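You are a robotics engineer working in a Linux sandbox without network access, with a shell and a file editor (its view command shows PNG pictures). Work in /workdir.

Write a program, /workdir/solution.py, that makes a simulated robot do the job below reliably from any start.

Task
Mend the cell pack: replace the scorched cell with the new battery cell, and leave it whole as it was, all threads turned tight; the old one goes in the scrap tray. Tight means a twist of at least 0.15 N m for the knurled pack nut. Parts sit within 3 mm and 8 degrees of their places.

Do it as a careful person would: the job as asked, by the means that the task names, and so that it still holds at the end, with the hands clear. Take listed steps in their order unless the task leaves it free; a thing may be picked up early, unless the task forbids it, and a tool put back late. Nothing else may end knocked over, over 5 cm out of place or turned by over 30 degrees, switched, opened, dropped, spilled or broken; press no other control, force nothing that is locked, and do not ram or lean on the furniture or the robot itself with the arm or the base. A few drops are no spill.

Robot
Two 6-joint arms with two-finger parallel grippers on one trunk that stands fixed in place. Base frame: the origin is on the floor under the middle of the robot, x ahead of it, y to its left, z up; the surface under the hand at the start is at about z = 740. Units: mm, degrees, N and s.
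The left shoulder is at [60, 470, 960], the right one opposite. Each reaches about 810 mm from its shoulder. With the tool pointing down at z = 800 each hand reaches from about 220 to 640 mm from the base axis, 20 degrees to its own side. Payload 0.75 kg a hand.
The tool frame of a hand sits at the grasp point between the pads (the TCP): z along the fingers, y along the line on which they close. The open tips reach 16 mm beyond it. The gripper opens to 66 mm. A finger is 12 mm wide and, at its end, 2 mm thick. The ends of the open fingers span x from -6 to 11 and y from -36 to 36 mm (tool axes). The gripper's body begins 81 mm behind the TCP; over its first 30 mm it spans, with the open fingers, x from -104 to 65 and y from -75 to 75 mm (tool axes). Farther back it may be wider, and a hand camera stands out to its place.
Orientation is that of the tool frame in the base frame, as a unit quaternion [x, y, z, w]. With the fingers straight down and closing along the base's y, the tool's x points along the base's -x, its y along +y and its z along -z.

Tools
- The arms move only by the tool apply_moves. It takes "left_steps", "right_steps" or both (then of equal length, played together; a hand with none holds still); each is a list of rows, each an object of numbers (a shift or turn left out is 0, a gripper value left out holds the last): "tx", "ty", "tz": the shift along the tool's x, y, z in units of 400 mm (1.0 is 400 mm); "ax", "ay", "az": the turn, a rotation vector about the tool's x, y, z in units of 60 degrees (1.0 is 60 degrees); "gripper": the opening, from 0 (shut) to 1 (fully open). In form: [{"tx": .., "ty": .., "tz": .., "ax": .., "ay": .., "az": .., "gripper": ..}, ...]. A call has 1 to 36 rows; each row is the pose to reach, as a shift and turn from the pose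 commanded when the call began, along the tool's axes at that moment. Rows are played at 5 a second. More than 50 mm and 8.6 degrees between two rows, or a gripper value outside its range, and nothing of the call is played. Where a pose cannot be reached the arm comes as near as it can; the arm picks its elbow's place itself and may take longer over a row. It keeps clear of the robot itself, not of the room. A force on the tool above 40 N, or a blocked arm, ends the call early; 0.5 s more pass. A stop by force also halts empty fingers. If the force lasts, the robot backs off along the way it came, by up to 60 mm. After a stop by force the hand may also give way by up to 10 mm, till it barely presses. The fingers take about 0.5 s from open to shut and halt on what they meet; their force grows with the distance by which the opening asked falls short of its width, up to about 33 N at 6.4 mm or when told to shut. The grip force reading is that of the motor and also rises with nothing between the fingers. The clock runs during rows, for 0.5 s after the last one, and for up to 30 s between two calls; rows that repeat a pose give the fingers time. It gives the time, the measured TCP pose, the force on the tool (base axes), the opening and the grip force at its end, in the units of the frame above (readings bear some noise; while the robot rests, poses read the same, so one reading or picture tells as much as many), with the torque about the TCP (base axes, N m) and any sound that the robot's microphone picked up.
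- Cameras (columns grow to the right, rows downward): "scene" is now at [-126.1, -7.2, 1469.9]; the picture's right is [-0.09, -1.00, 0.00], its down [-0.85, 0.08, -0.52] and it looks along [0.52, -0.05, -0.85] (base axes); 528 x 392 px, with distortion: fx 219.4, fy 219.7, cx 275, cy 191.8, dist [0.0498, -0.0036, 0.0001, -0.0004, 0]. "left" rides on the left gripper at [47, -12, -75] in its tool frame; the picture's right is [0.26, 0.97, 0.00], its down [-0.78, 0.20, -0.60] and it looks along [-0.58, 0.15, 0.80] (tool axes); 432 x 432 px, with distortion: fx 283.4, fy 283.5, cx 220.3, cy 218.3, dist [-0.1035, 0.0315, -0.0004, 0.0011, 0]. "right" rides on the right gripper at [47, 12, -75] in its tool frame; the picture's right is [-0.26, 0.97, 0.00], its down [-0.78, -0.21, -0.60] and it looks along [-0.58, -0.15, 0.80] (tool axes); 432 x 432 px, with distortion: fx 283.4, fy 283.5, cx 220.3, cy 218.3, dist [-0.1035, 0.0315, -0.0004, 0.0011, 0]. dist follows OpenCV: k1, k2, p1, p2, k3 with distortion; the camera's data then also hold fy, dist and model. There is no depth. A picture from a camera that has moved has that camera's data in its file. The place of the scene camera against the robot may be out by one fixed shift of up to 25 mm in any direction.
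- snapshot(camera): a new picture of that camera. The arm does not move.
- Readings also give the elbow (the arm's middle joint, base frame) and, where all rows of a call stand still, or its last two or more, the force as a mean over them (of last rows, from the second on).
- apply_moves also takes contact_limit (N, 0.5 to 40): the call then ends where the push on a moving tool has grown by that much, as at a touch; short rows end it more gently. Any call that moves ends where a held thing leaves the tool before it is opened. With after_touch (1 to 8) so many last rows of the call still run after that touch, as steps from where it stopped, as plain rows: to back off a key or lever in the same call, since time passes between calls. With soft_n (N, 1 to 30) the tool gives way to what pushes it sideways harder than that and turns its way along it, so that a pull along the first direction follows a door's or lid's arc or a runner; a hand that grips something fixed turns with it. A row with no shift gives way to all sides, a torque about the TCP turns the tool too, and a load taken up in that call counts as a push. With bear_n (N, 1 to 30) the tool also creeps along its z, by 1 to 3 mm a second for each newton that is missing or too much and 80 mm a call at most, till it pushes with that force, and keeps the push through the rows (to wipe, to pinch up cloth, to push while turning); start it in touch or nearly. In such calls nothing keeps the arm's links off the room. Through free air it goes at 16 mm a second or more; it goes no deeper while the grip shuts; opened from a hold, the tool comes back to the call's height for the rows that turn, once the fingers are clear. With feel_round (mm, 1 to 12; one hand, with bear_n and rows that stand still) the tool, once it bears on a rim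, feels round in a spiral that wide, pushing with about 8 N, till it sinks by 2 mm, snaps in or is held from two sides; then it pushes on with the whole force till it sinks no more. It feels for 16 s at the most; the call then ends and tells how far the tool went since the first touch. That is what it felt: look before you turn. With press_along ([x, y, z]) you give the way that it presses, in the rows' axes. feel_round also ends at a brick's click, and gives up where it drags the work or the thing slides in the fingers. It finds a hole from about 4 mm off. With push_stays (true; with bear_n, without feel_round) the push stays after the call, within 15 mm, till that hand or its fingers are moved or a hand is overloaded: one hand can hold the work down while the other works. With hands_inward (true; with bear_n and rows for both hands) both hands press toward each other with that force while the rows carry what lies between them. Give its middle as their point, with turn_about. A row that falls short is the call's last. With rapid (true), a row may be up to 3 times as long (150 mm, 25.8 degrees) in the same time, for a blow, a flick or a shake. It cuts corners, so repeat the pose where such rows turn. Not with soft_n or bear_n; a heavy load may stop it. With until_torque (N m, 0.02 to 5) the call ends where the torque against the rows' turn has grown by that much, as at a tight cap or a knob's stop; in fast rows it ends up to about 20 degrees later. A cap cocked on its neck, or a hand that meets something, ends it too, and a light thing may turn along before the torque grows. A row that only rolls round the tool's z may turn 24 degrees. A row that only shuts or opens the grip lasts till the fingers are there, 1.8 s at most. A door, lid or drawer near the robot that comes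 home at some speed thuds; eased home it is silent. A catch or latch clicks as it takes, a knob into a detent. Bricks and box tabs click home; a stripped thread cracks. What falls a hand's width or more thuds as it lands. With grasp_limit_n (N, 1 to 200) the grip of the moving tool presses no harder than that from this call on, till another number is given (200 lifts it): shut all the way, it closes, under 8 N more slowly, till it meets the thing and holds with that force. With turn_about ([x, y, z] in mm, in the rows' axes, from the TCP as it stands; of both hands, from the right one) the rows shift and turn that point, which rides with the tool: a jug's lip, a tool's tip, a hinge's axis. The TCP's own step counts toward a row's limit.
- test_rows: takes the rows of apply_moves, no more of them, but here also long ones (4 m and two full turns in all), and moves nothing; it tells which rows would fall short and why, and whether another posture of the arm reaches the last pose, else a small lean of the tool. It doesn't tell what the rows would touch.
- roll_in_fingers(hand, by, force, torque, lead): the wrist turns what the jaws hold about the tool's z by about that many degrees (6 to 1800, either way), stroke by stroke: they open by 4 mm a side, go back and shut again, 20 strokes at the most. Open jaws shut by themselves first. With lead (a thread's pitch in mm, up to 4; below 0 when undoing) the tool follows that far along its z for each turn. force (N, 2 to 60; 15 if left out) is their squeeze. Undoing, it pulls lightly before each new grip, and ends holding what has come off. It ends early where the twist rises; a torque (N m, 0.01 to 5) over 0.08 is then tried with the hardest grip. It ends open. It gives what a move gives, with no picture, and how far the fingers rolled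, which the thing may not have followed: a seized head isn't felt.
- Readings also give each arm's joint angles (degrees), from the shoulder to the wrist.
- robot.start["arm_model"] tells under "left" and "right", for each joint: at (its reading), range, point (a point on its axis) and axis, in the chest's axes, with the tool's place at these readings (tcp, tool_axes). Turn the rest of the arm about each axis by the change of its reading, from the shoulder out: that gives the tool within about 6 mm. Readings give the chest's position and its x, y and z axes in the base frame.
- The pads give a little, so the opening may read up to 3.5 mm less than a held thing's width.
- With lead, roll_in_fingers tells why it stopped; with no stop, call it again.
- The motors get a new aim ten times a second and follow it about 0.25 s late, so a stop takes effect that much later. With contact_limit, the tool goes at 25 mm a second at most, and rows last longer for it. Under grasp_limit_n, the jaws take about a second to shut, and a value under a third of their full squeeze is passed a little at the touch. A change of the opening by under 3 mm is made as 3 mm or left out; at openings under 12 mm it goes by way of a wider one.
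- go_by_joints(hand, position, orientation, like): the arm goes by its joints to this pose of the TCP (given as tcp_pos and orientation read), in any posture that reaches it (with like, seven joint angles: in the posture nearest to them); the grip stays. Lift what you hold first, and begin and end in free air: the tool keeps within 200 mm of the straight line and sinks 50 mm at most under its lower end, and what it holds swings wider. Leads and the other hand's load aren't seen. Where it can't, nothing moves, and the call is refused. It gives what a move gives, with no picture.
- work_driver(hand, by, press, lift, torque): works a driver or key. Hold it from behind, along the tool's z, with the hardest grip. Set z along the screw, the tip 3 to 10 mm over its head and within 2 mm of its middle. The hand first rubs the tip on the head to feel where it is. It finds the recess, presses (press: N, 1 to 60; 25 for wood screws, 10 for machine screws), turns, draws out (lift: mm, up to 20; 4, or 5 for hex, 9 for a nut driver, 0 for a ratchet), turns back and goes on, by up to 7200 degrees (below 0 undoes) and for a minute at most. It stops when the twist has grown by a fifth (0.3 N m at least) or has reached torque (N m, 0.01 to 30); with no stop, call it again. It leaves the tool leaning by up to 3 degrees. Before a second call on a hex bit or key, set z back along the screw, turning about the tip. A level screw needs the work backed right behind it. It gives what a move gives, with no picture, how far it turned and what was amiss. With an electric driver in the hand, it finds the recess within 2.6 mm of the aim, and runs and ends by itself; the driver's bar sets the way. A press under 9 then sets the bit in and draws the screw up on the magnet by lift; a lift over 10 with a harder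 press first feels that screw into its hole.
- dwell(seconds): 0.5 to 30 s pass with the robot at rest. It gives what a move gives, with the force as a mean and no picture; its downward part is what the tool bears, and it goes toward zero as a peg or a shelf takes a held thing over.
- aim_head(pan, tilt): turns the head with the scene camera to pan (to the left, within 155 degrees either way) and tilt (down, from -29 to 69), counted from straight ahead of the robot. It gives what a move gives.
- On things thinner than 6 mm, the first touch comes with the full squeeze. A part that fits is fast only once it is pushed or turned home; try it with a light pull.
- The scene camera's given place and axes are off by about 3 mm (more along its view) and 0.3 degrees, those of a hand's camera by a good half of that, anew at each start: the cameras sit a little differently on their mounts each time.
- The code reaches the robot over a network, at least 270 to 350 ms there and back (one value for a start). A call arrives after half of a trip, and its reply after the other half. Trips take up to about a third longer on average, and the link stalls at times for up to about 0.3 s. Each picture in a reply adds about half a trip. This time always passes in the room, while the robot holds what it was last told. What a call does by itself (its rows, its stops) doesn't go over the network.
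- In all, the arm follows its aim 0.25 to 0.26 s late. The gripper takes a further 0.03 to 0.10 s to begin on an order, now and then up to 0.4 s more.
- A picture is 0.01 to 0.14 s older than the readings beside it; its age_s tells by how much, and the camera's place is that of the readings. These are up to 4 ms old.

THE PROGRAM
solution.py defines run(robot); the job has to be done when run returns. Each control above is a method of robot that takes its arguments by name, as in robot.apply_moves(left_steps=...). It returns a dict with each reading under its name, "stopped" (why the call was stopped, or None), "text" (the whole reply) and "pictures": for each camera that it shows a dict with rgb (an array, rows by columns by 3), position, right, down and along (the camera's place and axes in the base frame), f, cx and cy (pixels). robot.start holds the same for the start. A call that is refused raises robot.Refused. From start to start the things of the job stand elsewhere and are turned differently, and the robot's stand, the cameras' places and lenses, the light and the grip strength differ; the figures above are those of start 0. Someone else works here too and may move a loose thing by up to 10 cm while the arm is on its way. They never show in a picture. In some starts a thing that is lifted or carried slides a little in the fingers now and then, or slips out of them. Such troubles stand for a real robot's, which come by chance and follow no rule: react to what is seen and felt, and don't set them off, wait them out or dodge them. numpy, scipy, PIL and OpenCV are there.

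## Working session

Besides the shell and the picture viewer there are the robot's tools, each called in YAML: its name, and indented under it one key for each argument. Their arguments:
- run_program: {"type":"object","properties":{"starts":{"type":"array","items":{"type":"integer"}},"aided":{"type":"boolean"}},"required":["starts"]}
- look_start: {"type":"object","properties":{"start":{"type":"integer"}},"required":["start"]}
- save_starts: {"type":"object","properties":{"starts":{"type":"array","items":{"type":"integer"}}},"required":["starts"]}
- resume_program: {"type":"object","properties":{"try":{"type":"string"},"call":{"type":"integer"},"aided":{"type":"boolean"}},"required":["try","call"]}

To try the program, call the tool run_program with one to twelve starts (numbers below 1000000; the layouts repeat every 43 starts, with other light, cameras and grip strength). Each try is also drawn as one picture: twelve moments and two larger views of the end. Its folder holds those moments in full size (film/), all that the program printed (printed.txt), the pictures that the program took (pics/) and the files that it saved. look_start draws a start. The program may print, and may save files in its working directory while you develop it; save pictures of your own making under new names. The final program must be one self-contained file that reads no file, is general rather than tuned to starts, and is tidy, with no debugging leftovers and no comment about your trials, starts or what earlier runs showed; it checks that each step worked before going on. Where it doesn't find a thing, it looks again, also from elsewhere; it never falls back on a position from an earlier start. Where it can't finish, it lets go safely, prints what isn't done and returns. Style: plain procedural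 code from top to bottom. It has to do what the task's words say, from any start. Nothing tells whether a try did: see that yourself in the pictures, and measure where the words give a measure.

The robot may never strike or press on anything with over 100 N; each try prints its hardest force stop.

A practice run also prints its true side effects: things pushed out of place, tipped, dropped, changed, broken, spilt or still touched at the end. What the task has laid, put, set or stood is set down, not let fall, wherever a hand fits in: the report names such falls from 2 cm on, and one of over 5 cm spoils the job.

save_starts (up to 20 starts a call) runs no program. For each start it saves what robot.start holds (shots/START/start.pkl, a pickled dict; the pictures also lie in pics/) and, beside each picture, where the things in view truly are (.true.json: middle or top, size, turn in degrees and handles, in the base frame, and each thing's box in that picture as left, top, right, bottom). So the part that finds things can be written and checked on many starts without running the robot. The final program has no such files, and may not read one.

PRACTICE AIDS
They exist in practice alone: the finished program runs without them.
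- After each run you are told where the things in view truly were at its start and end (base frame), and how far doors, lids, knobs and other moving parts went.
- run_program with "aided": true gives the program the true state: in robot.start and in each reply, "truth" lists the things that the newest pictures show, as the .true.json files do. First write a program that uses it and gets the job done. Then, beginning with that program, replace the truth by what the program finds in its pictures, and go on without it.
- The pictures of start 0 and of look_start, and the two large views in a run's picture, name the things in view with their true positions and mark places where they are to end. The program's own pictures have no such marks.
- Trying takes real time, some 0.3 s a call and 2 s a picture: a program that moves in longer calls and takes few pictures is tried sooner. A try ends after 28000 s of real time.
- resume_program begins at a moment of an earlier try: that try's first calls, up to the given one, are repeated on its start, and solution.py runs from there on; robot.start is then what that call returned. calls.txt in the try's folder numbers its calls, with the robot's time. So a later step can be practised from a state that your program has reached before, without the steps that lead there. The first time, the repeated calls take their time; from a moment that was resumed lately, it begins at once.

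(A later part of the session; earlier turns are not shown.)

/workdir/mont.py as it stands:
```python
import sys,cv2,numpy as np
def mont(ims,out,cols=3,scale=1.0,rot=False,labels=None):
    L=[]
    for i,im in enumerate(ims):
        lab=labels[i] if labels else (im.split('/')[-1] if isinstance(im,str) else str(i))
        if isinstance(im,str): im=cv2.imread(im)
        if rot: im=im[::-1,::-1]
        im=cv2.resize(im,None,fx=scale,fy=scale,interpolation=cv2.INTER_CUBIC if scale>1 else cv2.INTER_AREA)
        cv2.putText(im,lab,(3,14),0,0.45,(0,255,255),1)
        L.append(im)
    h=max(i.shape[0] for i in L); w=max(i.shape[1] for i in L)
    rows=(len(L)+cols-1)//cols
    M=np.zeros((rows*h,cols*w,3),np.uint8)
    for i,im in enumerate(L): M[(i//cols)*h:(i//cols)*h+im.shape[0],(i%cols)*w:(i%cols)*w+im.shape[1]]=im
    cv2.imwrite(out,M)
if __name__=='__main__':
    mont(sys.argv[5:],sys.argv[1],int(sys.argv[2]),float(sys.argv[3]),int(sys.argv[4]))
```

```bash
cd /workdir; ls; wc -l src/*.py; cat dev.py; cat ed.py; cat g.sh w.sh
```

```text
__pycache__
an1.py
an2.py
an3.py
an4.py
an5.py
an6.py
an7.py
dev.py
ed.py
g.sh
lead.py
lib0.py
mont.py
ov.py
pics
plot.py
runs
shots
solution.py
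src
src_old
src_v2
start0
tr.py
v.py
vis0.py
w.sh
x.py
y.py
  201 src/a_geom.py
   61 src/b_vis.py
  210 src/c_model.py
   82 src/d_find.py
  197 src/e_move.py
  106 src/f_room.py
  279 src/g_look.py
  220 src/h_handle.py
  560 src/i_task.py
 1916 total
import glob,pickle,json,sys,time
for _f in sorted(glob.glob('/workdir/src/[a-w]_*.py')): exec(compile(open(_f).read(),_f,'exec'))
from mont import mont
np.set_printoptions(precision=2,suppress=True,linewidth=200)
def rpose(r,h): return frame(Rotation.from_quat(r[h+'_orientation']).as_matrix(),r[h+'_tcp_pos'])
def draw(p,solids,M,others=(),sc=3,half=100):
    X,u,nn,a,b=visible_edges(p,solids,M,others)
    im=cv2.resize((255*(p['rgb'][:,:,::-1]/255.)**0.7).astype(np.uint8),None,fx=sc,fy=sc,interpolation=cv2.INTER_CUBIC)
    if len(X)==0: return cv2.resize(im,(int(2*half*sc),)*2)
    off,w=find_edges(p,u,nn,a,b,3)
    for a,ww,o in zip(u,w,off): cv2.circle(im,tuple(((a+.5)*sc).astype(int)),1,(0,255,0) if ww>.5 and abs(o)<1 else (0,0,255),-1)
    c=((u.min(0)+u.max(0))/2*sc).astype(int); h=int(half*sc); c=np.clip(c,h,np.array(im.shape[1::-1])-h)
    return im[c[1]-h:c[1]+h,c[0]-h:c[0]+h]
def lastrun(k=-1): return sorted(glob.glob('/workdir/runs/*'))[k]
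_TR=[None]
def trace(*a):
    if _TR[0] is None: _TR[0]=open('o.txt','w') if '/runs/' in __import__('os').getcwd() else sys.stdout
    print(STATE.get('reply',{}).get('time'),*[round(float(x),2) if isinstance(x,(float,np.floating)) else x for x in a],file=_TR[0],flush=True)
def extra(r): return [l for l in r['text'].split('\n') if not l.startswith(('left_','right_','chest','head','time','stops so far','left joints allow','right joints allow'))]
def truth(name,r=None): return [(t['centre'],t['yaw'],t['tilt']) for t in (r or STATE['reply'])['truth'] if t['name']==name]
def checkpoint(name,**kw):
    pickle.dump((ARMS,{k:v for k,v in STATE.items() if k!='robot'},kw,PLACES,FITTED,_N[0]),open(name+'.pkl','wb')); trace('CHECKPOINT',name,_N[0])
def restore(robot,path):
    a,s,kw,pl,fi,n=pickle.load(open(path,'rb')); ARMS.update(a); STATE.update(s); STATE['robot']=robot; PLACES.update(pl); FITTED.update(fi); _N[0]=n; return kw
def trace_if(c,*a):
    if c: trace(*a)
def trace_picture(p):
    p['meta']=dict(places=dict(PLACES),fitted=set(FITTED),arms={h:dict(a) for h,a in ARMS.items()},truth=STATE['reply'].get('truth')); dump(p,'p%04d'%_N[0]); trace('pic',_N[0])
def trace_step(k):
    checkpoint('s%d'%k); trace('STEP',k,STEPS[k][1],{n:tuple(int(v) for v in [*p[:3,3],heading(p[:3,0])]) for n,p in PLACES.items()})
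def resume(robot,run,k,last=99):
    restore(robot,f'/workdir/runs/{run}/s{k}.pkl')
    for j in range(k,min(last+1,len(STEPS))):
        trace_step(j)
        if not persist(STEPS[j][0],3): return
_N=[0]; _call=call
def call(name,**kw):
    _N[0]+=1; r=_call(name,**kw)
    if name!='snapshot' and (extra(r) or r['stopped']): trace('  #',_N[0],name,extra(r))
    return r
def dump(p,name): pickle.dump({k:v for k,v in p.items() if k not in('like','image')},open(name+'.pic','wb'))
def load(f): return classify(pickle.load(open(f,'rb')))
def layout(s):
    o={}
    for c in ['scene','left','right']:
        for t in json.load(open(f'/workdir/shots/{s%43}/pics/000_{c}.true.json'))['things']:
            n=t['name']; k={'cell pack base':'pack','cell pack top':'pack','scrap tray':'tray','scrap':'tray','leaflet':'leaflet'}.get(n)
            if n=='battery cell' and t['centre'][2]<776: k='new'
            if k: o[k]=(np.array(t.get('centre',t.get('top'))[:2]),t['yaw'])
    return o
def classes(p):
    col={ORANGE:(0,140,255),GREEN:(0,200,0),TEAL:(220,220,0),GREY:(90,90,90),WHITE:(160,160,160),RED:(0,0,255),MAT:(120,0,0)}
    return np.clip(sum(p['like'][...,k:k+1]*np.array(c) for k,c in col.items()),0,255).astype(np.uint8)
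import glob
def sub(old,new,count=1):
    hits=[f for f in glob.glob('/workdir/src/*.py') if old in open(f).read()]
    assert len(hits)==1,(len(hits),old[:80])
    s=open(hits[0]).read(); assert count==0 or s.count(old)==count,(s.count(old),old[:80])
    open(hits[0],'w').write(s.replace(old,new))
def put(name,text):
    """replace top-level function name by text (empty deletes)"""
    import re
    hits=[f for f in glob.glob('/workdir/src/*.py') if re.search(r'^def %s\('%name,open(f).read(),re.M)]
    assert len(hits)==1,(hits,name)
    s=open(hits[0]).read()
    m=re.search(r'^def %s\(.*?(?=^\S(?<!\))|\Z)'%name,s[:],re.M|re.S)
    start=m.start(); rest=re.search(r'\n\n\n(?=\S)|\n*\Z',s[start:]); end=start+rest.end()
    open(hits[0],'w').write(s[:start]+(text.strip('\n')+'\n\n\n' if text.strip() else '')+s[end:])
#!/bin/bash
d=/workdir/runs/$1
echo "== $1"
grep -E "${2:-SETBACK|PLAN|ARRANGE|SIDE|TAKE|DOWN|INSERT|START|TIGHTEN|#}" $d/o.txt | grep -v "torque grew" | sed 's/  */ /g' | cut -c1-${3:-110}
#!/bin/bash
awk -v a=$2 -v b=$3 '$1>=a && $1<=b' /workdir/runs/$1/o.txt | grep -v -E "${4:-CHECKPOINT}" | sed -E 's/(steer.*\]) \[[^],]*\]$/\1/; s/  */ /g' | cut -c1-${5:-150}
```

```bash
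cd /workdir; cat src/a_*.py src/b_*.py src/c_*.py src/d_*.py
```

```text
"""Replace the scorched cell of the cell pack.

The hand cameras locate each part by fitting a solid model to its edges. Views of the
pack calibrate the arms, and every grasp and insertion is aimed from a fresh picture.
Poses are 4 x 4 matrices; units are mm, degrees, N and s.
"""
import re
from itertools import islice

import cv2
import numpy as np
from scipy.optimize import least_squares
from scipy.spatial import ConvexHull, cKDTree
from scipy.spatial.transform import Rotation

HANDS = ("left", "right")
TABLE_Z = 740.0
FULL_OPEN = 66.0
TIP = 16.0                      # the fingertips' reach beyond the TCP
WRIST = 200.0                   # from the wrist's centre to the TCP
REACH = 596.0                   # from the shoulder to the wrist's centre, at most
JOINTS = [0, 1, 3, 4, 5, 6]     # the six real joints among the seven readings
DOWN = np.diag([-1.0, 1.0, -1.0])

STATE = {}                      # the robot, its last reply and the plan
ARMS = {}                       # for each hand: model, calibration, commanded pose and load
PLACES = {}                     # the poses of the things that stand on the table
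FITTED = set()                  # the parts in the pack, of "old", "new", "top" and "nut"

inv = np.linalg.inv
norm = np.linalg.norm


class Setback(Exception):
    """A step did not work out and has to be begun again."""


def require(condition, complaint):
    if not condition:
        raise Setback(complaint)


# ---------------------------------------------------------------- geometry

def frame(rotation=None, position=None):
    pose = np.eye(4)
    if rotation is not None:
        pose[:3, :3] = rotation
    if position is not None:
        pose[:3, 3] = position
    return pose


def shift(x=0.0, y=0.0, z=0.0):
    return frame(position=[x, y, z])


def turn(x=0.0, y=0.0, z=0.0):
    return frame(Rotation.from_rotvec([x, y, z], degrees=True).as_matrix())


def turn_of(pose):
    return Rotation.from_matrix(pose[:3, :3]).as_rotvec(degrees=True)


def carry(pose, points):
    return np.asarray(points, float) @ pose[:3, :3].T + pose[:3, 3]


def unit(v):
    return v / np.maximum(norm(v, axis=-1, keepdims=True), 1e-9)


def ramp(x, low, high):
    return np.clip((x - low) / (high - low), 0, 1)


def heading(v):
    return float(np.degrees(np.arctan2(v[1], v[0])))


def toward(angle):
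    return np.array([np.cos(np.radians(angle)), np.sin(np.radians(angle))])


def wrap(angle, period=360.0):
    return (angle + period / 2) % period - period / 2


def lean_of(pose):
    """The angle between a part's z axis and the vertical."""
    return float(np.degrees(np.arccos(np.clip(pose[2, 2], -1, 1))))


def upright(xy, z, facing, tilt=0.0):
    """The tool at a place, its camera looking toward a heading; tilt raises it from pointing down."""
    return frame((turn(z=facing) @ turn(y=-tilt))[:3, :3] @ DOWN, [xy[0], xy[1], z])


def facing_of(pose):
    return heading(pose[:3, 1]) - 90


def grid(*axes):
    return np.stack(np.meshgrid(*axes, indexing="ij"), -1).reshape(-1, len(axes)).astype(float)


def ring(radius, z, count=8):
    return np.array([[*radius * toward(360 * k / count), z] for k in range(count)])


def fractions(count):
    """Equal steps up to 1, more than count of them."""
    return np.linspace(0, 1, int(count) + 2)[1:]


# ---------------------------------------------------------------- kinematics

def forward(hand, q):
    """The tool's pose at joint angles q, and its Jacobian."""
    model = ARMS[hand]["model"]
    pose = STATE["chest"]
    axes, points = [], []
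    for angle, j in zip(q, JOINTS):
        axis, point = unit(np.array(model["axis"][j])), np.array(model["point"][j])
        axes.append(pose[:3, :3] @ axis)
        points.append(carry(pose, point))
        pose = pose @ shift(*point) @ turn(*axis * (angle - model["at"][j])) @ shift(*-point)
    pose = pose @ frame(Rotation.from_matrix(np.array(model["tool_axes"]).T).as_matrix(), model["tcp"])
    axes = np.array(axes)
    return pose, np.vstack([np.radians(np.cross(axes, pose[:3, 3] - points)).T, axes.T])


def pose_error(goal, pose):
    return np.r_[goal[:3, 3] - pose[:3, 3], turn_of(goal[:3, :3] @ pose[:3, :3].T)]


def shoulder(hand):
    return carry(STATE["chest"], ARMS[hand]["model"]["point"][1])


def wrist_of(pose):
    return carry(pose, [0, 0, -WRIST])


def outward(hand, place):
    """The heading from a shoulder to a place."""
    return heading(np.asarray(place)[:2] - shoulder(hand)[:2])


def posture(hand, goal):
    """Rough joint angles for a pose, with the elbow up and the forearm rolled least."""
    side = -1 if hand == "left" else 1
    out = wrist_of(goal) - shoulder(hand)
    rise = heading([norm(out[:2]), out[2]])
    bend = np.degrees(np.arccos(min(norm(out) / 606, 0.995)))
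    local = (inv(turn(z=heading(out)) @ turn(y=bend - rise)) @ goal)[:3, :3] @ [[0, 0, -1], [0, 1, 0], [1, 0, 0]]
    roll, pitch, spin = Rotation.from_matrix(local).as_euler("XYX", degrees=True)
    if abs(roll) > 90:
        roll, pitch, spin = wrap(roll + 180), -pitch, wrap(spin + 180)
    return [side * heading(out), 78.7 - rise - bend, 11.3 + 2 * bend, side * roll, pitch, side * spin]


def inverse(hand, goal, q=None):
    """Joint angles for a pose, near q if that is given."""
    q = np.array(posture(hand, goal) if q is None else q, float)
    for _ in range(40):
        pose, jacobian = forward(hand, q)
        error = pose_error(goal, pose)
        if abs(error).max() < 1e-3:
            break
        step = np.linalg.solve(jacobian.T @ jacobian + 1e-4 * np.eye(6), jacobian.T @ error)
        q += step * min(1, 15 / max(abs(step).max(), 1e-9))
        q[2] = max(q[2], 14.0)
    return q


def reaches(hand, pose, sideways=False, limit=REACH):
    """Whether an arm reaches a pose with some play; only sideways may the wrist bend upward."""
    out = wrist_of(pose) - shoulder(hand)
    if norm(out) > limit or norm(out[:2]) < 190:
        return False
    q = posture(hand, pose)
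    return q[1] < 67 and abs(q[5]) < 166 and (abs(q[4]) > 12 if sideways else 20 < q[4] < 120)


def within_reach(hand, pose, limit=REACH):
    """A pose drawn toward the shoulder as far as the arm needs it."""
    out = wrist_of(pose) - shoulder(hand)
    return shift(*unit(out[:2]) * min(0, np.sqrt(limit ** 2 - out[2] ** 2) - norm(out[:2]))) @ pose


def line(hand, start, end, step):
    """Poses along a straight line, turning the way that the wrist's range allows."""
    first, last = (outward(hand, wrist_of(p)) + wrap(facing_of(p) - outward(hand, wrist_of(p))) for p in (start, end))
    spin = last - first if abs(last - first) < 345 else 0.0
    rest = turn_of(inv(turn(z=spin) @ start) @ end)
    return [frame((turn(z=spin * t) @ start @ turn(*rest * t))[:3, :3], start[:3, 3] * (1 - t) + end[:3, 3] * t)
            for t in fractions(max(norm(end[:3, 3] - start[:3, 3]) / step, (abs(spin) + norm(rest)) / 8))]


# ---------------------------------------------------------------- pictures

BACK, SHINY, FINGER, GREY, BURNT, ORANGE, GREEN, TEAL, BLACK, WHITE, RED, MAT = range(12)
HUES = {MAT: (136, 0.2), TEAL: (177, 0.35), GREEN: (217, 0.1), ORANGE: (309, 0.2), RED: (358, 0.35)}


def camera_pose(picture):
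    axes = np.array([picture["right"], picture["down"], picture["along"]]).T
    return frame(Rotation.from_matrix(axes).as_matrix(), picture["position"])


def project(picture, points):
    """Pixels of points given in the camera's frame."""
    points = np.asarray(points, float)
    depth = np.maximum(points[..., 2], 1e-3)
    x, y = points[..., 0] / depth, points[..., 1] / depth
    k1, k2, p1, p2, k3 = picture.get("dist", np.zeros(5))
    r = np.minimum(x * x + y * y, 4)
    gain = 1 + k1 * r + k2 * r ** 2 + k3 * r ** 3
    u = x * gain + 2 * p1 * x * y + p2 * (r + 2 * x * x)
    v = y * gain + p1 * (r + 2 * y * y) + 2 * p2 * x * y
    return np.stack([picture["f"] * u + picture["cx"], picture["fy"] * v + picture["cy"]], -1)


def rays(picture, pixels):
    """Directions through pixels in the camera's frame, scaled to unit depth."""
    matrix = np.array([[picture["f"], 0, picture["cx"]], [0, picture["fy"], picture["cy"]], [0, 0, 1]])
    flat = cv2.undistortPoints(np.asarray(pixels, float).reshape(-1, 1, 2), matrix,
                               np.asarray(picture.get("dist", np.zeros(5)), float))[:, 0]
    return np.c_[flat, np.ones(len(flat))]


def sample(image, pixels):
    """Interpolated values of a many-channel image at a 2-D array of pixels."""
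    x, y = pixels[..., 0].astype(np.float32), pixels[..., 1].astype(np.float32)
    return np.dstack([cv2.remap(image[..., k:k + 4], x, y, cv2.INTER_LINEAR, borderMode=cv2.BORDER_REPLICATE)
                      for k in range(0, image.shape[2], 4)])


def classify(picture):
    """Add to a picture how much each pixel looks like each material; the mat sets the white balance."""
    picture = dict(picture)
    picture.setdefault("fy", picture["f"])
    image = picture["image"] = picture["rgb"].astype(np.float32)
    level = np.log(cv2.GaussianBlur(image, (0, 0), 0.7) + 6)
    level[..., [0, 2]] -= level[..., 1:2]
    mat = (level[..., 2] - level[..., 0] > 0.3) & (level[..., 2] > 0.08) & (level[..., 1] > 3.8)
    level -= np.median(level[mat], 0) - [-0.33, 0, 0.32] if mat.sum() > 500 else [0, 4.7, 0]
    red, bright, blue = np.moveaxis(level, 2, 0)
    chroma, hue = np.hypot(red, blue), np.degrees(np.arctan2(blue, red))
    like = picture["like"] = np.zeros(image.shape[:2] + (MAT + 1,), np.float32)
    for material, (middle, least) in HUES.items():
        like[..., material] = ramp(chroma, least, least + 0.2) * ramp(abs(wrap(hue - middle)), 27, 15)
    like[..., MAT] *= ramp(bright, -1.0, -0.65)
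    like[..., GREY] = np.maximum(ramp(chroma, 0.3, 0.12), ramp(bright, -0.8, -1.2) * ramp(blue, -0.25, -0.1))
    like[..., BURNT] = 1 - like[..., [GREEN, TEAL, RED, MAT]].max(2)
    like[..., BLACK] = like[..., GREY] * ramp(bright, -0.1, -0.5)
    like[..., WHITE] = ramp(chroma, 0.35, 0.15) * ramp(bright, -0.05, 0.25)
    return picture


# ---------------------------------------------------------------- solid models

def cylinder(radius, z0, z1, side, top=None, at=(0.0, 0.0), hole=0.0):
    """An upright cylinder or tube with sample points along its rims."""
    points, tangents = [], []
    for r, z in [(radius, z0), (radius, z1)] + [(hole, z1)] * (hole > 0):
        a = np.linspace(0, 2 * np.pi, max(10, int(4 * r)), endpoint=False)
        points.append(np.c_[at[0] + r * np.cos(a), at[1] + r * np.sin(a), np.full(len(a), z)])
        tangents.append(np.c_[-np.sin(a), np.cos(a), 0 * a])
    return dict(radius=radius, z0=z0, z1=z1, at=np.array(at, float), hole=hole, side=side,
                top=side if top is None else top, points=np.vstack(points), tangents=np.vstack(tangents))


def block(lower, upper, material):
    """The convex solid between two polygons, with sample points along its edges."""
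    edges = [(ring[k - 1], ring[k]) for ring in (lower, upper) for k in range(len(ring))]
    points, tangents = [], []
    for a, b in np.array(edges + list(zip(lower, upper)), float):
        length = norm(b - a)
        steps = np.arange(2.0, length - 1.5, 1.75)[:, None]
        points.append(a + steps * (b - a) / length)
        tangents.append(0 * steps + (b - a) / length)
    planes = np.unique(ConvexHull(np.vstack([lower, upper])).equations.round(6), axis=0)
    return dict(planes=planes, side=material, points=np.vstack(points), tangents=np.vstack(tangents))


def hexagon(z0, z1):
    corners = [32.1 * toward(a) for a in range(30, 390, 60)]
    return block([[*c, z0] for c in corners], [[*c, z1] for c in corners], ORANGE)


CELL_R, CELL_H = 9.2, 65.0
CUPS = [15.4 * toward(a) for a in (0, 120, 240)]    # in the base's frame
FLOOR_Z, RIM_Z, ROD_Z = 8.0, 26.0, 93.5             # heights over the base's foot
TOP_Z, NUT_Z = 67.0, 87.0                           # where the feet of top and nut sit
NUT_R, NUT_H = 12.9, 14.0

TITLES = {"pack": "the pack", "top": "the pack's top", "nut": "the nut", "old": "the scorched cell",
          "new": "the new cell", "tray": "the scrap tray"}
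# Where the pads take a thing: over its foot and aside of the tool's axis; the opening before, its width,
# and how far the hand can lean when it puts the thing down.
GRIPS = {"pack": dict(height=TOP_Z + 11, aside=2.5, opening=FULL_OPEN, width=55.5, lean=64),
         "top": dict(height=11, aside=2.5, opening=FULL_OPEN, width=55.5, lean=64),
         "nut": dict(height=10.5, aside=0.5, opening=38, width=2 * NUT_R, lean=52),
         "old": dict(height=55, aside=2.5, opening=33, width=2 * CELL_R, lean=78),
         "new": dict(height=55, aside=2.5, opening=33, width=2 * CELL_R, lean=78)}

BASE = [hexagon(1.0, FLOOR_Z + 0.5), cylinder(2.5, FLOOR_Z, ROD_Z, SHINY)]
BASE += [cylinder(12.3, FLOOR_Z, RIM_Z, ORANGE, at=c, hole=10.4) for c in CUPS]


def cell_model(side=TEAL, z=0.0, at=(0.0, 0.0)):
    return [cylinder(CELL_R, z, z + CELL_H - 1.5, side, TEAL, at=at),
            cylinder(7.2, z + CELL_H - 1.5, z + CELL_H - 1.4, WHITE, at=at)]


def scorched_model(side=BACK, z=0.0, at=(0.0, 0.0)):
    return [cylinder(CELL_R, z, z + CELL_H - 1.5, side, GREY, at=at)]


def top_model(z=0.0):
    chip = np.array([[15, -3.7, z + 14.7], [19, -3.7, z + 14.7], [19, 3.7, z + 14.7], [15, 3.7, z + 14.7]])
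    return ([hexagon(z + 6, z + 14), cylinder(24.85, z + 14, z + 14.7, GREEN),
             cylinder(9.1, z + 14.7, z + 20, ORANGE)]
            + [cylinder(12.3, z, z + 6, ORANGE, at=c) for c in CUPS]
            + [block(carry(turn(z=a), chip), carry(turn(z=a), chip + [0, 0, 1]), GREY) for a in (0, 120, 240)])


def nut_model(z=0.0):
    return [cylinder(NUT_R, z + 3, z + NUT_H, GREY)]


def model_of(name):
    """The solids of a thing. In the pack, the cells' mirroring sides and the nut only hide what is behind."""
    if name != "pack":
        return {"old": scorched_model, "new": cell_model, "top": top_model, "nut": nut_model}[name]()
    parts = {"old": scorched_model(SHINY, FLOOR_Z, CUPS[0]), "new": cell_model(SHINY, FLOOR_Z, CUPS[0]),
             "top": top_model(TOP_Z), "nut": [cylinder(NUT_R + 0.5, NUT_Z + 1, NUT_Z + NUT_H + 5, SHINY)]}
    solids = BASE + cell_model(SHINY, FLOOR_Z, CUPS[1]) + cell_model(SHINY, FLOOR_Z, CUPS[2])
    return solids + [solid for part in sorted(FITTED) for solid in parts[part]]


FINGER_TIP = np.array([[-1.4, 0, TIP], [8.1, 0, TIP], [8.1, 3.3, TIP], [-1.4, 3.3, TIP]])
FINGER_ROOT = np.array([[-17.9, 4.5, -30], [17.7, 4.5, -30], [17.7, 21.9, -30], [-17.9, 21.9, -30]])


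def finger_model(width):
    gap = np.array([0, width / 2, 0])
    root = FINGER_TIP + 1.6 * (FINGER_ROOT - FINGER_TIP)
    return [block((FINGER_TIP + gap) * [1, s, 1], (root + gap) * [1, s, 1], FINGER) for s in (-1, 1)]


# ---------------------------------------------------------------- model fitting

def cross_circle(origin, directions, radius):
    a, b = (directions ** 2).sum(1), directions @ origin
    root = np.sqrt(b * b - a * (origin @ origin - radius ** 2))
    return (-b - root) / a, (-b + root) / a


def cast(things, directions):
    """Distance and material where rays from the camera meet things: (solids, pose) pairs."""
    nearest, material = np.full(len(directions), np.inf), np.full(len(directions), BACK)
    for solids, pose in things:
        origin, ray = inv(pose)[:3, 3], directions @ pose[:3, :3]
        for s in solids:
            with np.errstate(all="ignore"):
                if "planes" in s:
                    rate = ray @ s["planes"][:, :3].T
                    t = -(s["planes"] @ np.r_[origin, 1]) / rate
                    enter, leave = np.where(rate < 0, t, -np.inf).max(1), np.where(rate > 0, t, np.inf).min(1)
                    face = np.full(len(ray), s["side"])
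                else:
                    ends = np.sort((np.array([s["z0"], s["z1"]]) - origin[2]) / ray[:, 2:], axis=1)
                    enter, leave = cross_circle(origin[:2] - s["at"], ray[:, :2], s["radius"])
                    enter, leave = np.maximum(enter, ends[:, 0]), np.minimum(leave, ends[:, 1])
                    if s["hole"]:
                        near, far = cross_circle(origin[:2] - s["at"], ray[:, :2], s["hole"])
                        enter = np.where((enter > near) & (enter < far), far, enter)
                    face = np.where(enter == ends[:, 0], s["top"], s["side"])
                hit = (enter < leave) & (enter < nearest) & (enter > 0)
            nearest[hit], material[hit] = enter[hit], face[hit]
    return nearest, material


def edge_points(solids, eye):
    """Points and tangents on the solids' edges and on their outlines as seen from eye."""
    points, tangents = [s["points"] for s in solids], [s["tangents"] for s in solids]
    for s in solids:
        if "radius" in s:
            away = eye[:2] - s["at"]
            spread = np.degrees(np.arccos(min(1, s["radius"] / max(norm(away), 1e-6))))
            heights = np.arange(s["z0"] + 0.75, s["z1"] - 0.5, 1.5)
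            for side in (-1, 1):
                foot = s["at"] + s["radius"] * toward(heading(away) + side * spread)
                points.append(np.c_[np.tile(foot, (len(heights), 1)), heights])
                tangents.append(np.tile([0.0, 0.0, 1.0], (len(heights), 1)))
    return np.vstack(points), np.vstack(tangents)


def visible_edges(picture, solids, pose, others):
    """The edge points that part two materials in the picture, with pixels, normals and materials."""
    points, tangents = edge_points(solids, inv(pose)[:3, 3])
    seen, along = carry(pose, points), tangents @ pose[:3, :3].T
    distance = norm(seen, axis=1)
    across = unit(np.cross(seen, along))
    margin = (2.2 * distance / picture["f"])[:, None]
    probes = np.vstack([seen + k * across for k in (-0.03, 0.03, -margin, margin)])
    depth, material = (a.reshape(4, -1) for a in cast([(solids, pose)] + list(others), unit(probes)))
    pixels = project(picture, seen)
    way = unit(project(picture, seen + 0.1 * along) - pixels)
    normals = np.c_[-way[:, 1], way[:, 0]]
    normals *= np.sign(((project(picture, seen + 0.1 * across) - pixels) * normals).sum(1))[:, None]
    low, high = material[:2].min(0), material[:2].max(0)
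    keep = (abs(depth[:2].min(0) - distance) < 2.5) & (material[:2] == material[2:]).all(0)
    keep &= (low != high) & (high > FINGER) & (low != SHINY) & ~((low == FINGER) & (high <= BURNT)) & (seen[:, 2] > 10)
    keep &= (pixels > 3).all(1) & (pixels < np.array(picture["rgb"].shape[1::-1]) - 4).all(1)
    return points[keep], pixels[keep], normals[keep], material[0, keep], material[1, keep]


def find_edges(picture, pixels, normals, before, after, reach):
    """Seek each edge along its normal; give its offset in pixels and how clear it is."""
    steps = np.arange(-reach - 3, reach + 4)
    like = sample(picture["like"], pixels[:, None] + steps[None, :, None] * normals[:, None])
    rows = np.arange(len(pixels))
    known = (before > FINGER).astype(int) + (after > FINGER)
    level = (like[rows, :, before] - like[rows, :, after]) / known[:, None]
    fall = (level[:, :-6] + level[:, 1:-5] + level[:, 2:-4] - level[:, 4:-2] - level[:, 5:-1] - level[:, 6:]) / 3
    steps = steps[3:-3]
    best = (fall * (1 - 0.3 * (steps / reach) ** 2)).argmax(1)
    offset = steps[best].astype(float)
    fine = np.linspace(-2.25, 2.25, 10)
    for _ in range(2):
        colour = sample(picture["image"], pixels[:, None] + (offset[:, None] + fine)[..., None] * normals[:, None])
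        change = (colour[:, 0] - colour[:, -1])[:, None]
        share = np.clip(((colour - colour[:, -1:]) * change).sum(-1) / ((change ** 2).sum(-1) + 1e-6), 0, 1)
        offset += np.clip(share.sum(1) / 2 - 2.5, -1, 1)
    return offset, ramp(fall[rows, best], 0.2, 0.5)


def fit(picture, solids, pose, others, spread, searches, axes):
    """Fit a model's pose in the camera's frame to the picture.

    spread is how far the pose may be off, in shifts and turns about axes in the model, and
    searches how many pixels far edges are sought, round by round. Gives the pose, the share
    of edge points that agree, and their number.
    """
    start, change = pose @ axes, np.zeros(6)
    prior = 1 / np.square(np.array(spread, float))

    def moved(d):
        return start @ shift(*d[:3]) @ turn(*d[3:]) @ inv(axes)

    for reach in searches:
        points, pixels, normals, before, after = visible_edges(picture, solids, moved(change), others)
        if len(points) < 8:
            return pose, 0.0, 0
        offset, clear = find_edges(picture, pixels, normals, before, after, reach)
        found = pixels + offset[:, None] * normals
        for k in range(4):
            misses = np.array([((project(picture, carry(moved(change + d), points)) - found) * normals).sum(1)
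                               for d in np.vstack([np.zeros(6), 0.01 * np.eye(6)])])
            miss, jacobian = misses[0], (misses[1:] - misses[0]).T / 0.01
            weight = clear / (1 + (miss * (2 + k) / reach) ** 2) * min(1, 9 / reach ** 2)
            change -= np.linalg.solve(jacobian.T @ (jacobian * weight[:, None]) + np.diag(prior),
                                      jacobian.T @ (miss * weight) + prior * change)
    good = (clear > 0.5) & (abs(miss) < 1)
    return moved(change), float(good.mean()), int(good.sum())


# ---------------------------------------------------------------- finding things

def rim(x, y, z):
    return np.vstack([grid([-x, x], [-0.75 * y, 0, 0.75 * y], [z]), grid([-0.8 * x, 0, 0.8 * x], [-y, y], [z])])


def sheet(across, heights):
    """Points on the leaflet's face, which leans back from its foot."""
    points = grid(across, [0], heights)
    points[:, 1] = 0.5 * points[:, 2]
    return points


def rod_look(material, length, radius):
    """The look of a cylinder that lies along x."""
    along = np.linspace(-0.4, 0.4, 7) * length
    beside = np.vstack([grid(along, [-radius - 7, radius + 7], [radius]),
                        grid([-length / 2 - 9, length / 2 + 9], [-5, 0, 5], [radius])])
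    return 0.6, [(1.0, material, grid(along, [-radius / 2, radius / 2], [1.5 * radius])), (-1.0, material, beside)]


# For each thing: the least score, and (weight, material, points) that tell it from its surroundings.
LOOKS = {
    "pack": (0.45, [(0.45, GREEN, ring(17, 82)), (0.35, ORANGE, ring(22, 8)), (0.2, MAT, ring(55, 0)),
                    (-0.6, GREEN, ring(38, 82)), (-0.3, WHITE, ring(45, 0))]),
    "open pack": (0.3, [(0.8, ORANGE, ring(25, 8, 12)), (0.2, MAT, ring(48, 0)), (-0.8, ORANGE, ring(42, 0)),
                        (-1.5, GREEN, ring(18, 15)), (-0.3, WHITE, ring(45, 0))]),
    "top": (0.5, [(0.55, GREEN, ring(17, 15, 11)), (0.2, ORANGE, ring(6, 20)), (0.25, MAT, ring(44, 7)),
                  (-0.6, GREEN, ring(32, 14))]),
    "nut": (0.72, [(0.55, GREY, ring(9, 13)), (0.45, MAT, ring(22, 7, 12))]),
    "new": (0.5, [(0.45, WHITE, ring(4.8, 64, 6)), (0.3, TEAL, grid([0], [0], [8, 18, 28, 38])),
                  (0.25, MAT, ring(17, 64)), (-0.3, WHITE, ring(15, 64)), (-0.3, WHITE, ring(20, 0))]),
    "old": (0.6, [(0.8, GREY, ring(6, 64)), (0.2, WHITE, ring(1.5, 64)), (-0.5, WHITE, ring(6, 64)),
                  (-1.0, GREY, ring(14, 64, 12))]),
    "lying new": rod_look(TEAL, CELL_H, CELL_R),
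    "lying old": rod_look(BURNT, CELL_H, CELL_R),
    "lying nut": rod_look(GREY, NUT_H - 3, NUT_R),
    "perched nut": (0.6, [(0.7, GREY, ring(9, 95)), (0.6, GREEN, ring(19, 82, 12)), (-0.7, GREY, ring(21, 88, 12))]),
    "flipped top": (0.6, [(0.4, ORANGE, ring(24, 14, 12)), (0.4, ORANGE, ring(12, 16)), (0.2, MAT, ring(44, 7))]),
    "tray": (0.5, [(0.4, RED, grid([-40, 0, 40], [-25, 25], [20])), (0.6, RED, rim(63, 48, 33)),
                   (-0.6, RED, rim(80, 65, 25))]),
    "leaflet": (0.4, [(0.4, WHITE, sheet(range(-195, 196, 65), [7, 16])), (0.1, WHITE, sheet([-200, 200], [40, 90])),
                      (0.3, MAT, grid(range(-195, 196, 65), [-12], [0])), (0.1, MAT, sheet([-228, 228], [20])),
                      (1.0, GREEN, sheet(range(-190, 191, 20), [60]))]),
}
# How a thing rests when it has fallen.
FALLEN = {"lying new": shift(-CELL_H / 2, 0, CELL_R) @ turn(y=90), "lying old": shift(-CELL_H / 2, 0, CELL_R) @ turn(y=90),
          "lying nut": shift(-8.5, 0, NUT_R) @ turn(y=90), "perched nut": shift(z=TOP_Z + 15),
          "flipped top": shift(z=20) @ turn(x=180)}


def vote(picture, kind, places):
    """How much the picture looks like a thing standing at each place (x, y, heading)."""
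    camera, score = inv(picture["pose"]), 0
    size = np.array(picture["rgb"].shape[1::-1])
    spin = np.exp(1j * np.radians(places[:, 2:]))
    for weight, material, points in LOOKS[kind][1]:
        flat = places[:, :1] + 1j * places[:, 1:2] + spin * (points[:, 0] + 1j * points[:, 1])
        seen = carry(camera, np.dstack([flat.real, flat.imag, 0 * flat.real + points[:, 2] + TABLE_Z]))
        pixels = np.rint(project(picture, seen)).clip(-1, size).astype(int)
        inside = ((pixels >= 0) & (pixels < size)).all(-1)
        pixels[~inside] = 0
        score += weight * (picture["like"][pixels[..., 1], pixels[..., 0], material] * inside).mean(1)
    return score


def spots(picture, kind, middle=(450.0, 0.0), reach=(320, 600), count=3):
    """The likeliest poses of a thing on the table about a place, best first."""
    step, turns = {"tray": (12, range(0, 180, 15)), "leaflet": (14, range(-170, -9, 4)),
                   "lying": (5, range(0, 180, 12))}.get(kind.split()[0], (3, [0]))
    places = grid(*[np.arange(m - r, m + r + 1, step) for m, r in zip(middle, reach)], turns)
    score, poses = vote(picture, kind, places), []
    while len(poses) < count and score.max() > LOOKS[kind][0]:
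        near = places[score.argmax()] + grid(*[np.linspace(-1, 1, 9)] * 3) * [step, step, np.ptp(turns[:2])]
        fine = vote(picture, kind, near)
        x, y, angle = near[fine > fine.max() - 0.02].mean(0)
        trace("spot", kind, x, y, angle, fine.max())
        poses.append(shift(x, y, TABLE_Z) @ turn(z=angle))
        score[norm(places[:, :2] - [x, y], axis=1) < 7 * step] = 0
    return poses
```

```bash
cd /workdir; cat src/e_*.py src/f_*.py
```

```text
# ---------------------------------------------------------------- moving

TOUCH = 7.0     # a push that exceeds the joints' friction


def call(name, **arguments):
    """Call the robot and keep its readings."""
    reply = getattr(STATE["robot"], name)(**arguments)
    if "left_tcp_pos" in reply:
        STATE["reply"] = reply
        for arm in ARMS.values():
            arm["seen"] = None
    return reply


def reading(hand, name):
    return STATE["reply"][hand + "_" + name]


def joints(hand):
    return np.array(reading(hand, "joint angles"))[JOINTS]


def read_pose(hand):
    """The tool's pose as the motors tell it; the camera's place tells it most finely."""
    arm = ARMS[hand]
    if arm["seen"] is not None:
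        return arm["seen"]
    return frame(Rotation.from_quat(reading(hand, "orientation")).as_matrix(), reading(hand, "tcp_pos") + arm["bias"])


def angles(hand):
    """The joint readings, as finely as they are known."""
    return inverse(hand, read_pose(hand), joints(hand))


def tool(hand):
    """The tool's true pose."""
    return forward(hand, angles(hand) + ARMS[hand]["offsets"])[0]


def lack(hand, goal, depth=TIP):
    """What a point on the tool's axis lacks to its goal: shifts and turns in the tool's axes."""
    error = inv(tool(hand) @ shift(z=depth)) @ goal @ shift(z=depth)
    return np.r_[error[:3, 3] @ error[:3, :3], turn_of(error)]


def pushing(hand):
    """The force with which the tool presses downward, friction included."""
    return reading(hand, "wrist_force")[2]


def play(hand, aims, opening=None, **options):
    """Command poses as the motors reckon them, keep track of the last, and notice a lost load."""
    arm = ARMS[hand]
    rows = []
    for aim in aims:
        step = inv(arm["aim"]) @ aim
        values = np.r_[step[:3, 3] / 400, turn_of(step) / 60]
        rows.append(dict(zip(("tx", "ty", "tz", "ax", "ay", "az"), map(float, values))))
        if opening is not None:
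            rows[-1]["gripper"] = float(np.clip(opening / FULL_OPEN, 0, 1))
    reply = call("apply_moves", **{hand + "_steps": rows}, **options)
    reply["arrived"] = not (reply["stopped"] or re.search(rf"out of reach[^(]*\b{len(rows)} \(", reply["text"]))
    pose, lead = read_pose(hand), np.zeros(6)
    if reply["arrived"]:
        lead = np.clip(pose_error(aims[-1], pose), [-12, -12, -22, -3, -3, -3], [12, 12, 32, 3, 3, 3])
        trace_if(abs(lead - pose_error(aims[-1], pose)).max() > 0, "clipped", hand, pose_error(aims[-1], pose))
    arm["aim"] = frame(turn(*lead[3:])[:3, :3] @ pose[:3, :3], pose[:3, 3] + lead[:3])
    if arm["load"] and reading(hand, "width") < 0.6 * GRIPS[arm["load"]]["width"]:
        name, arm["load"] = arm["load"], None
        PLACES.pop(name, None)
        FITTED.discard(name)
        STATE["fallen"].add(name)
        STATE["missed at"] = pose[:2, 3]
        raise Setback(f"{TITLES[name]} slipped out of the fingers")
    return reply


def glide(hand, q, opening=None, step=30.0):
    """Command a straight line to the pose of joint angles q."""
    aims = [within_reach(hand, aim, REACH + 7) for aim in line(hand, ARMS[hand]["aim"], forward(hand, q)[0], step)]
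    return all(play(hand, aims[max(k - 1, 0):k + 20], opening)["arrived"] for k in range(0, len(aims), 20))


def move(hand, goal, opening=None, step=30.0):
    """Go straight to a true pose, allowing for the friction in the shoulder."""
    near = norm(lack(hand, goal)[3:]) < 45
    q = inverse(hand, goal, joints(hand) if near else None) - ARMS[hand]["offsets"]
    q[1] += np.interp(q[1] - joints(hand)[1], [-0.5, 0.5], [-0.9, -0.1])
    return glide(hand, q, opening, step)


def swing(hand, goal):
    """Go by the joints to a true pose, which lets the wrist bend the other way."""
    q = inverse(hand, goal) - ARMS[hand]["offsets"]
    aim = forward(hand, q)[0]
    reply = call("go_by_joints", hand=hand, position=aim[:3, 3].tolist(), like=np.insert(q, 2, 0.0).tolist(),
                 orientation=Rotation.from_matrix(aim[:3, :3]).as_quat().tolist())
    ARMS[hand]["aim"] = read_pose(hand) if reply["stopped"] else aim
    require(not reply["stopped"], f"the {hand} arm met something")


def steer(hand, goal, depth=TIP, advance=0.0):
    """Swivel the wrist to bring a point of the tool onto the goal's axis, and advance along it.

    The wrist makes the fine moves because the shoulder and the elbow stick and slip.
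    """
    error = lack(hand, goal, depth)
    swivel = np.degrees(0.8 * np.array([-error[1], error[0]]) / (WRIST + depth))
    spin = error[5] * (abs(error[5]) > 0.4)
    aims = [shift(*goal[:3, 2] * advance * t) @ ARMS[hand]["aim"]
            @ shift(z=-WRIST) @ turn(*swivel * t, spin * t) @ shift(z=WRIST)
            for t in fractions(max(abs(advance) / 4, abs(spin) / 6))]
    going = play(hand, aims)["arrived"]
    trace("steer", hand, lack(hand, goal, depth), reading(hand, "wrist_force"), turn_of(inv(read_pose(hand)) @ ARMS[hand]["aim"]))
    return going and norm(reading(hand, "wrist_force") * np.array([0.7, 0.7, 1])) < 16


def settle(hand, goal, near=1.0, along=3.0, depth=TIP):
    """Go to a true pose in free air and correct the soft joints' lag."""
    going = norm(lack(hand, goal)) < 12 or move(hand, goal)
    for _ in range(10):
        error, wrist = lack(hand, goal, depth), lack(hand, goal, -WRIST)
        if not going:
            break
        if norm(wrist[:2]) > 4 + near or abs(error[2]) > along + 3:
            q = angles(hand)
            change = inverse(hand, goal, q) - ARMS[hand]["offsets"] - q
            going = glide(hand, inverse(hand, ARMS[hand]["aim"], q) + change, step=8) and abs(pushing(hand)) < 14
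            trace("shove", hand, lack(hand, goal, depth), reading(hand, "wrist_force"))
        elif norm(error[:2]) > near or abs(error[2]) > along or abs(error[5]) > 0.5 + near:
            going = steer(hand, goal, depth, error[2] * (abs(error[2]) > along))
        else:
            break
    error = lack(hand, goal, depth)
    require(norm(error[:2]) < near + 2.5 and abs(error[2]) < along + 3, f"the {hand} hand can't get to its place")


def approach(hand, goal, near=0.8, depth=TIP):
    """Advance along the goal's axis to the goal or to a touch; give the distance that is left."""
    patience = 3
    for _ in range(20):
        error = lack(hand, goal, depth)
        patience -= error[2] < 1.2
        if patience < 0 or (error[2] < 1.2 and norm(error[:2]) < near) or pushing(hand) > TOUCH + 2:
            break
        if not steer(hand, goal, depth, np.interp(error[2], [1.1, 1.2, 6, 12, 40], [0, 1.5, 3.5, 5, 20])):
            break
    return lack(hand, goal, depth)[2]


def lower(hand, height):
    """Go down until the tool presses, or well past a height; give how far above that it stopped."""
    for _ in range(25):
        left = tool(hand)[2, 3] - height
        trace("lower", hand, left, reading(hand, "wrist_force"))
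        if pushing(hand) > TOUCH + 3 * (left > 3) or left < -8:
            break
        drop = np.clip(left / 2, 3, 8)
        play(hand, [shift(z=-drop * t) @ ARMS[hand]["aim"] for t in fractions(drop / 4)])
    return tool(hand)[2, 3] - height


def withdraw(hand, distance):
    """Draw back along the tool's axis, after taking up the slack of shoulder and elbow."""
    aim = ARMS[hand]["aim"]
    start = inverse(hand, aim, joints(hand))
    end = inverse(hand, shift(*tool(hand)[:3, 2] * -distance) @ aim, start)
    slack = np.array([0, 0.7, 0.5, 0, 0, 0])
    slack = np.clip(end - start, -slack, slack)
    play(hand, [forward(hand, start + slack + (end - start) * t)[0] for t in (0, 0, 0.5, 1)])


def back_off(hand, distance, depth=TIP):
    """Go back along the tool's axis, keeping a point of the tool on its line."""
    start = tool(hand)
    withdraw(hand, 5)
    for _ in range(16):
        if lack(hand, start)[2] > distance or not steer(hand, start, depth, -6):
            break
    return lack(hand, start)[2] > distance


def roll(hand, angle, step=15.0, **options):
    """Turn the wrist about the tool's axis; a positive angle tightens."""
    return play(hand, [ARMS[hand]["aim"] @ turn(z=angle * t) for t in fractions(abs(angle) / step)], **options)


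def grip(hand, opening):
    """Set the fingers, and give the width at which they come to rest."""
    if opening > 0:
        ARMS[hand]["load"] = None
    play(hand, [ARMS[hand]["aim"]] * 3, opening)
    return reading(hand, "width")


# ---------------------------------------------------------------- room to move

DECK = np.vstack([grid([177], range(-420, 421, 10), [795, 815]), grid([117, 147, 177], range(-420, 421, 10), [838])])
LATTICE = grid(*[np.linspace(-1, 1, 4)] * 3)


def outline(name):
    """Points on the outside of a thing, in its own frame."""
    if name == "leaflet":
        return sheet(range(-217, 218, 14), range(0, 267, 14))
    if name == "tray":
        return np.vstack([grid([-70, 70], range(-55, 56, 11), [15, 35]), grid(range(-70, 71, 10), [-55, 55], [15, 35])])
    rings = {"pack": [(32, 0), (28, 26), (25, 55), (32, 81), (NUT_R, NUT_Z + NUT_H)],
             "top": [(28, 0), (32, 14), (9, 20)], "nut": [(NUT_R, 0), (NUT_R, NUT_H)]}
    return np.vstack([ring(r, z, 12) for r, z in rings.get(name, [(CELL_R, z) for z in (0, 22, 44, CELL_H)])])


OUTLINES = {name: outline(name) for name in LOOKS}


def hand_boxes(opening, load=None, held=None):
    """Middles and half sizes of boxes round a gripper and its load, in the tool's frame."""
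    half = opening / 2
    spans = [(-6, 11, half + 9, -5, TIP), (-18, 18, half + 22, -30, -5), (-28, 25, half + 27, -75, -30),
             (-22, 16, 75, -96, -75), (-115, -40, 22, -137, -95), (15, 66, 34, -95, -72), (-42, 42, 42, -240, -96)]
    boxes = [[[x0, -y, z0], [x1, y, z1]] for x0, x1, y, z0, z1 in spans]
    if load:
        points = carry(held, OUTLINES[load])
        boxes.append([points.min(0), points.max(0)])
    low, high = np.swapaxes(boxes, 0, 1)
    return (high + low) / 2, (high - low) / 2


def hand_points(pose, opening=FULL_OPEN):
    middles, halves = hand_boxes(opening)
    return carry(pose, (middles[:, None] + halves[:, None] * LATTICE).reshape(-1, 3))


def obstacles(*but):
    """Points on the robot's deck, on the holding hand and on the things on the table, but for the named ones."""
    holder = [hand_points(tool(STATE["holder"]))] if STATE["holder"] else []
    return np.vstack([DECK, *holder] + [carry(p, OUTLINES[name]) for name, p in PLACES.items() if name not in but])


def room(poses, boxes, points):
    """The least distance, up to 40, from boxes that ride on the tool at some poses to points."""
    least = 40.0
    for pose in poses:
        local = carry(inv(pose), points)
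        local = local[norm(local[:, :2], axis=1) < 160]
        beyond = abs(local[:, None] - boxes[0]) - boxes[1]
        least = np.min(norm(np.maximum(beyond, 0), axis=2) + np.minimum(beyond.max(2), 0), initial=least)
    return least


def lowest(pose, boxes):
    """The heights over the table of the undersides of boxes that ride on the tool."""
    return carry(pose, boxes[0])[:, 2] - boxes[1] @ abs(pose[2, :3]) - TABLE_Z


def travel(hand, goal, opening=None):
    """Go to a true pose, rising on the way no higher than is needed to clear everything."""
    arm, start = ARMS[hand], tool(hand)
    boxes = hand_boxes(max(reading(hand, "width"), opening or 0), arm["load"], arm["held"])
    points, routes = obstacles(arm["load"]), []
    enough = min(18, room([start, goal], boxes, points) - 2)
    for level in min(max(start[2, 3], goal[2, 3]), TABLE_Z + 180) + np.arange(0, 161, 20):
        first, last = (within_reach(hand, shift(z=max(level - p[2, 3], 0)) @ p) for p in (start, goal))
        plumb = [upright(p[:2, 3], p[2, 3], facing_of(p)) for p in (first, last) if lean_of(p) < 142]
        route = [first] + [p for p in plumb if reaches(hand, p)] + [last]
        poses = [pose for ends in zip(route, route[1:]) for pose in line(hand, *ends, 15)]
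        if min(lowest(pose, boxes).min() for pose in poses) > 15:
            routes.append((room(poses, boxes, points), route))
            if routes[-1][0] > enough or level > TABLE_Z + 280:
                break
    route = max(routes, key=lambda option: option[0])[1] + [within_reach(hand, goal)]
    for stop in route:
        if stop is route[-1] or min(norm(pose_error(stop, end)) for end in (start, route[-1])) > 8:
            move(hand, stop, opening, 20 if arm["load"] else 35)
            require(norm(lack(hand, stop)) < 30, f"the {hand} arm was stopped on its way")


def home(hand):
    place = (250, 330 if hand == "left" else -330)
    return upright(place, 1040, outward(hand, place))


def go_home(hand):
    if norm(lack(hand, home(hand))) > 40:
        travel(hand, home(hand))


def other_than(hand):
    return HANDS[hand == "left"]


def nearest_hands(place):
    return sorted(HANDS, key=lambda hand: norm(place[:2] - shoulder(hand)[:2]))


def make_way(hand):
    """Send the other hand home unless it holds the pack."""
    if not STATE["holder"]:
        go_home(other_than(hand))
```

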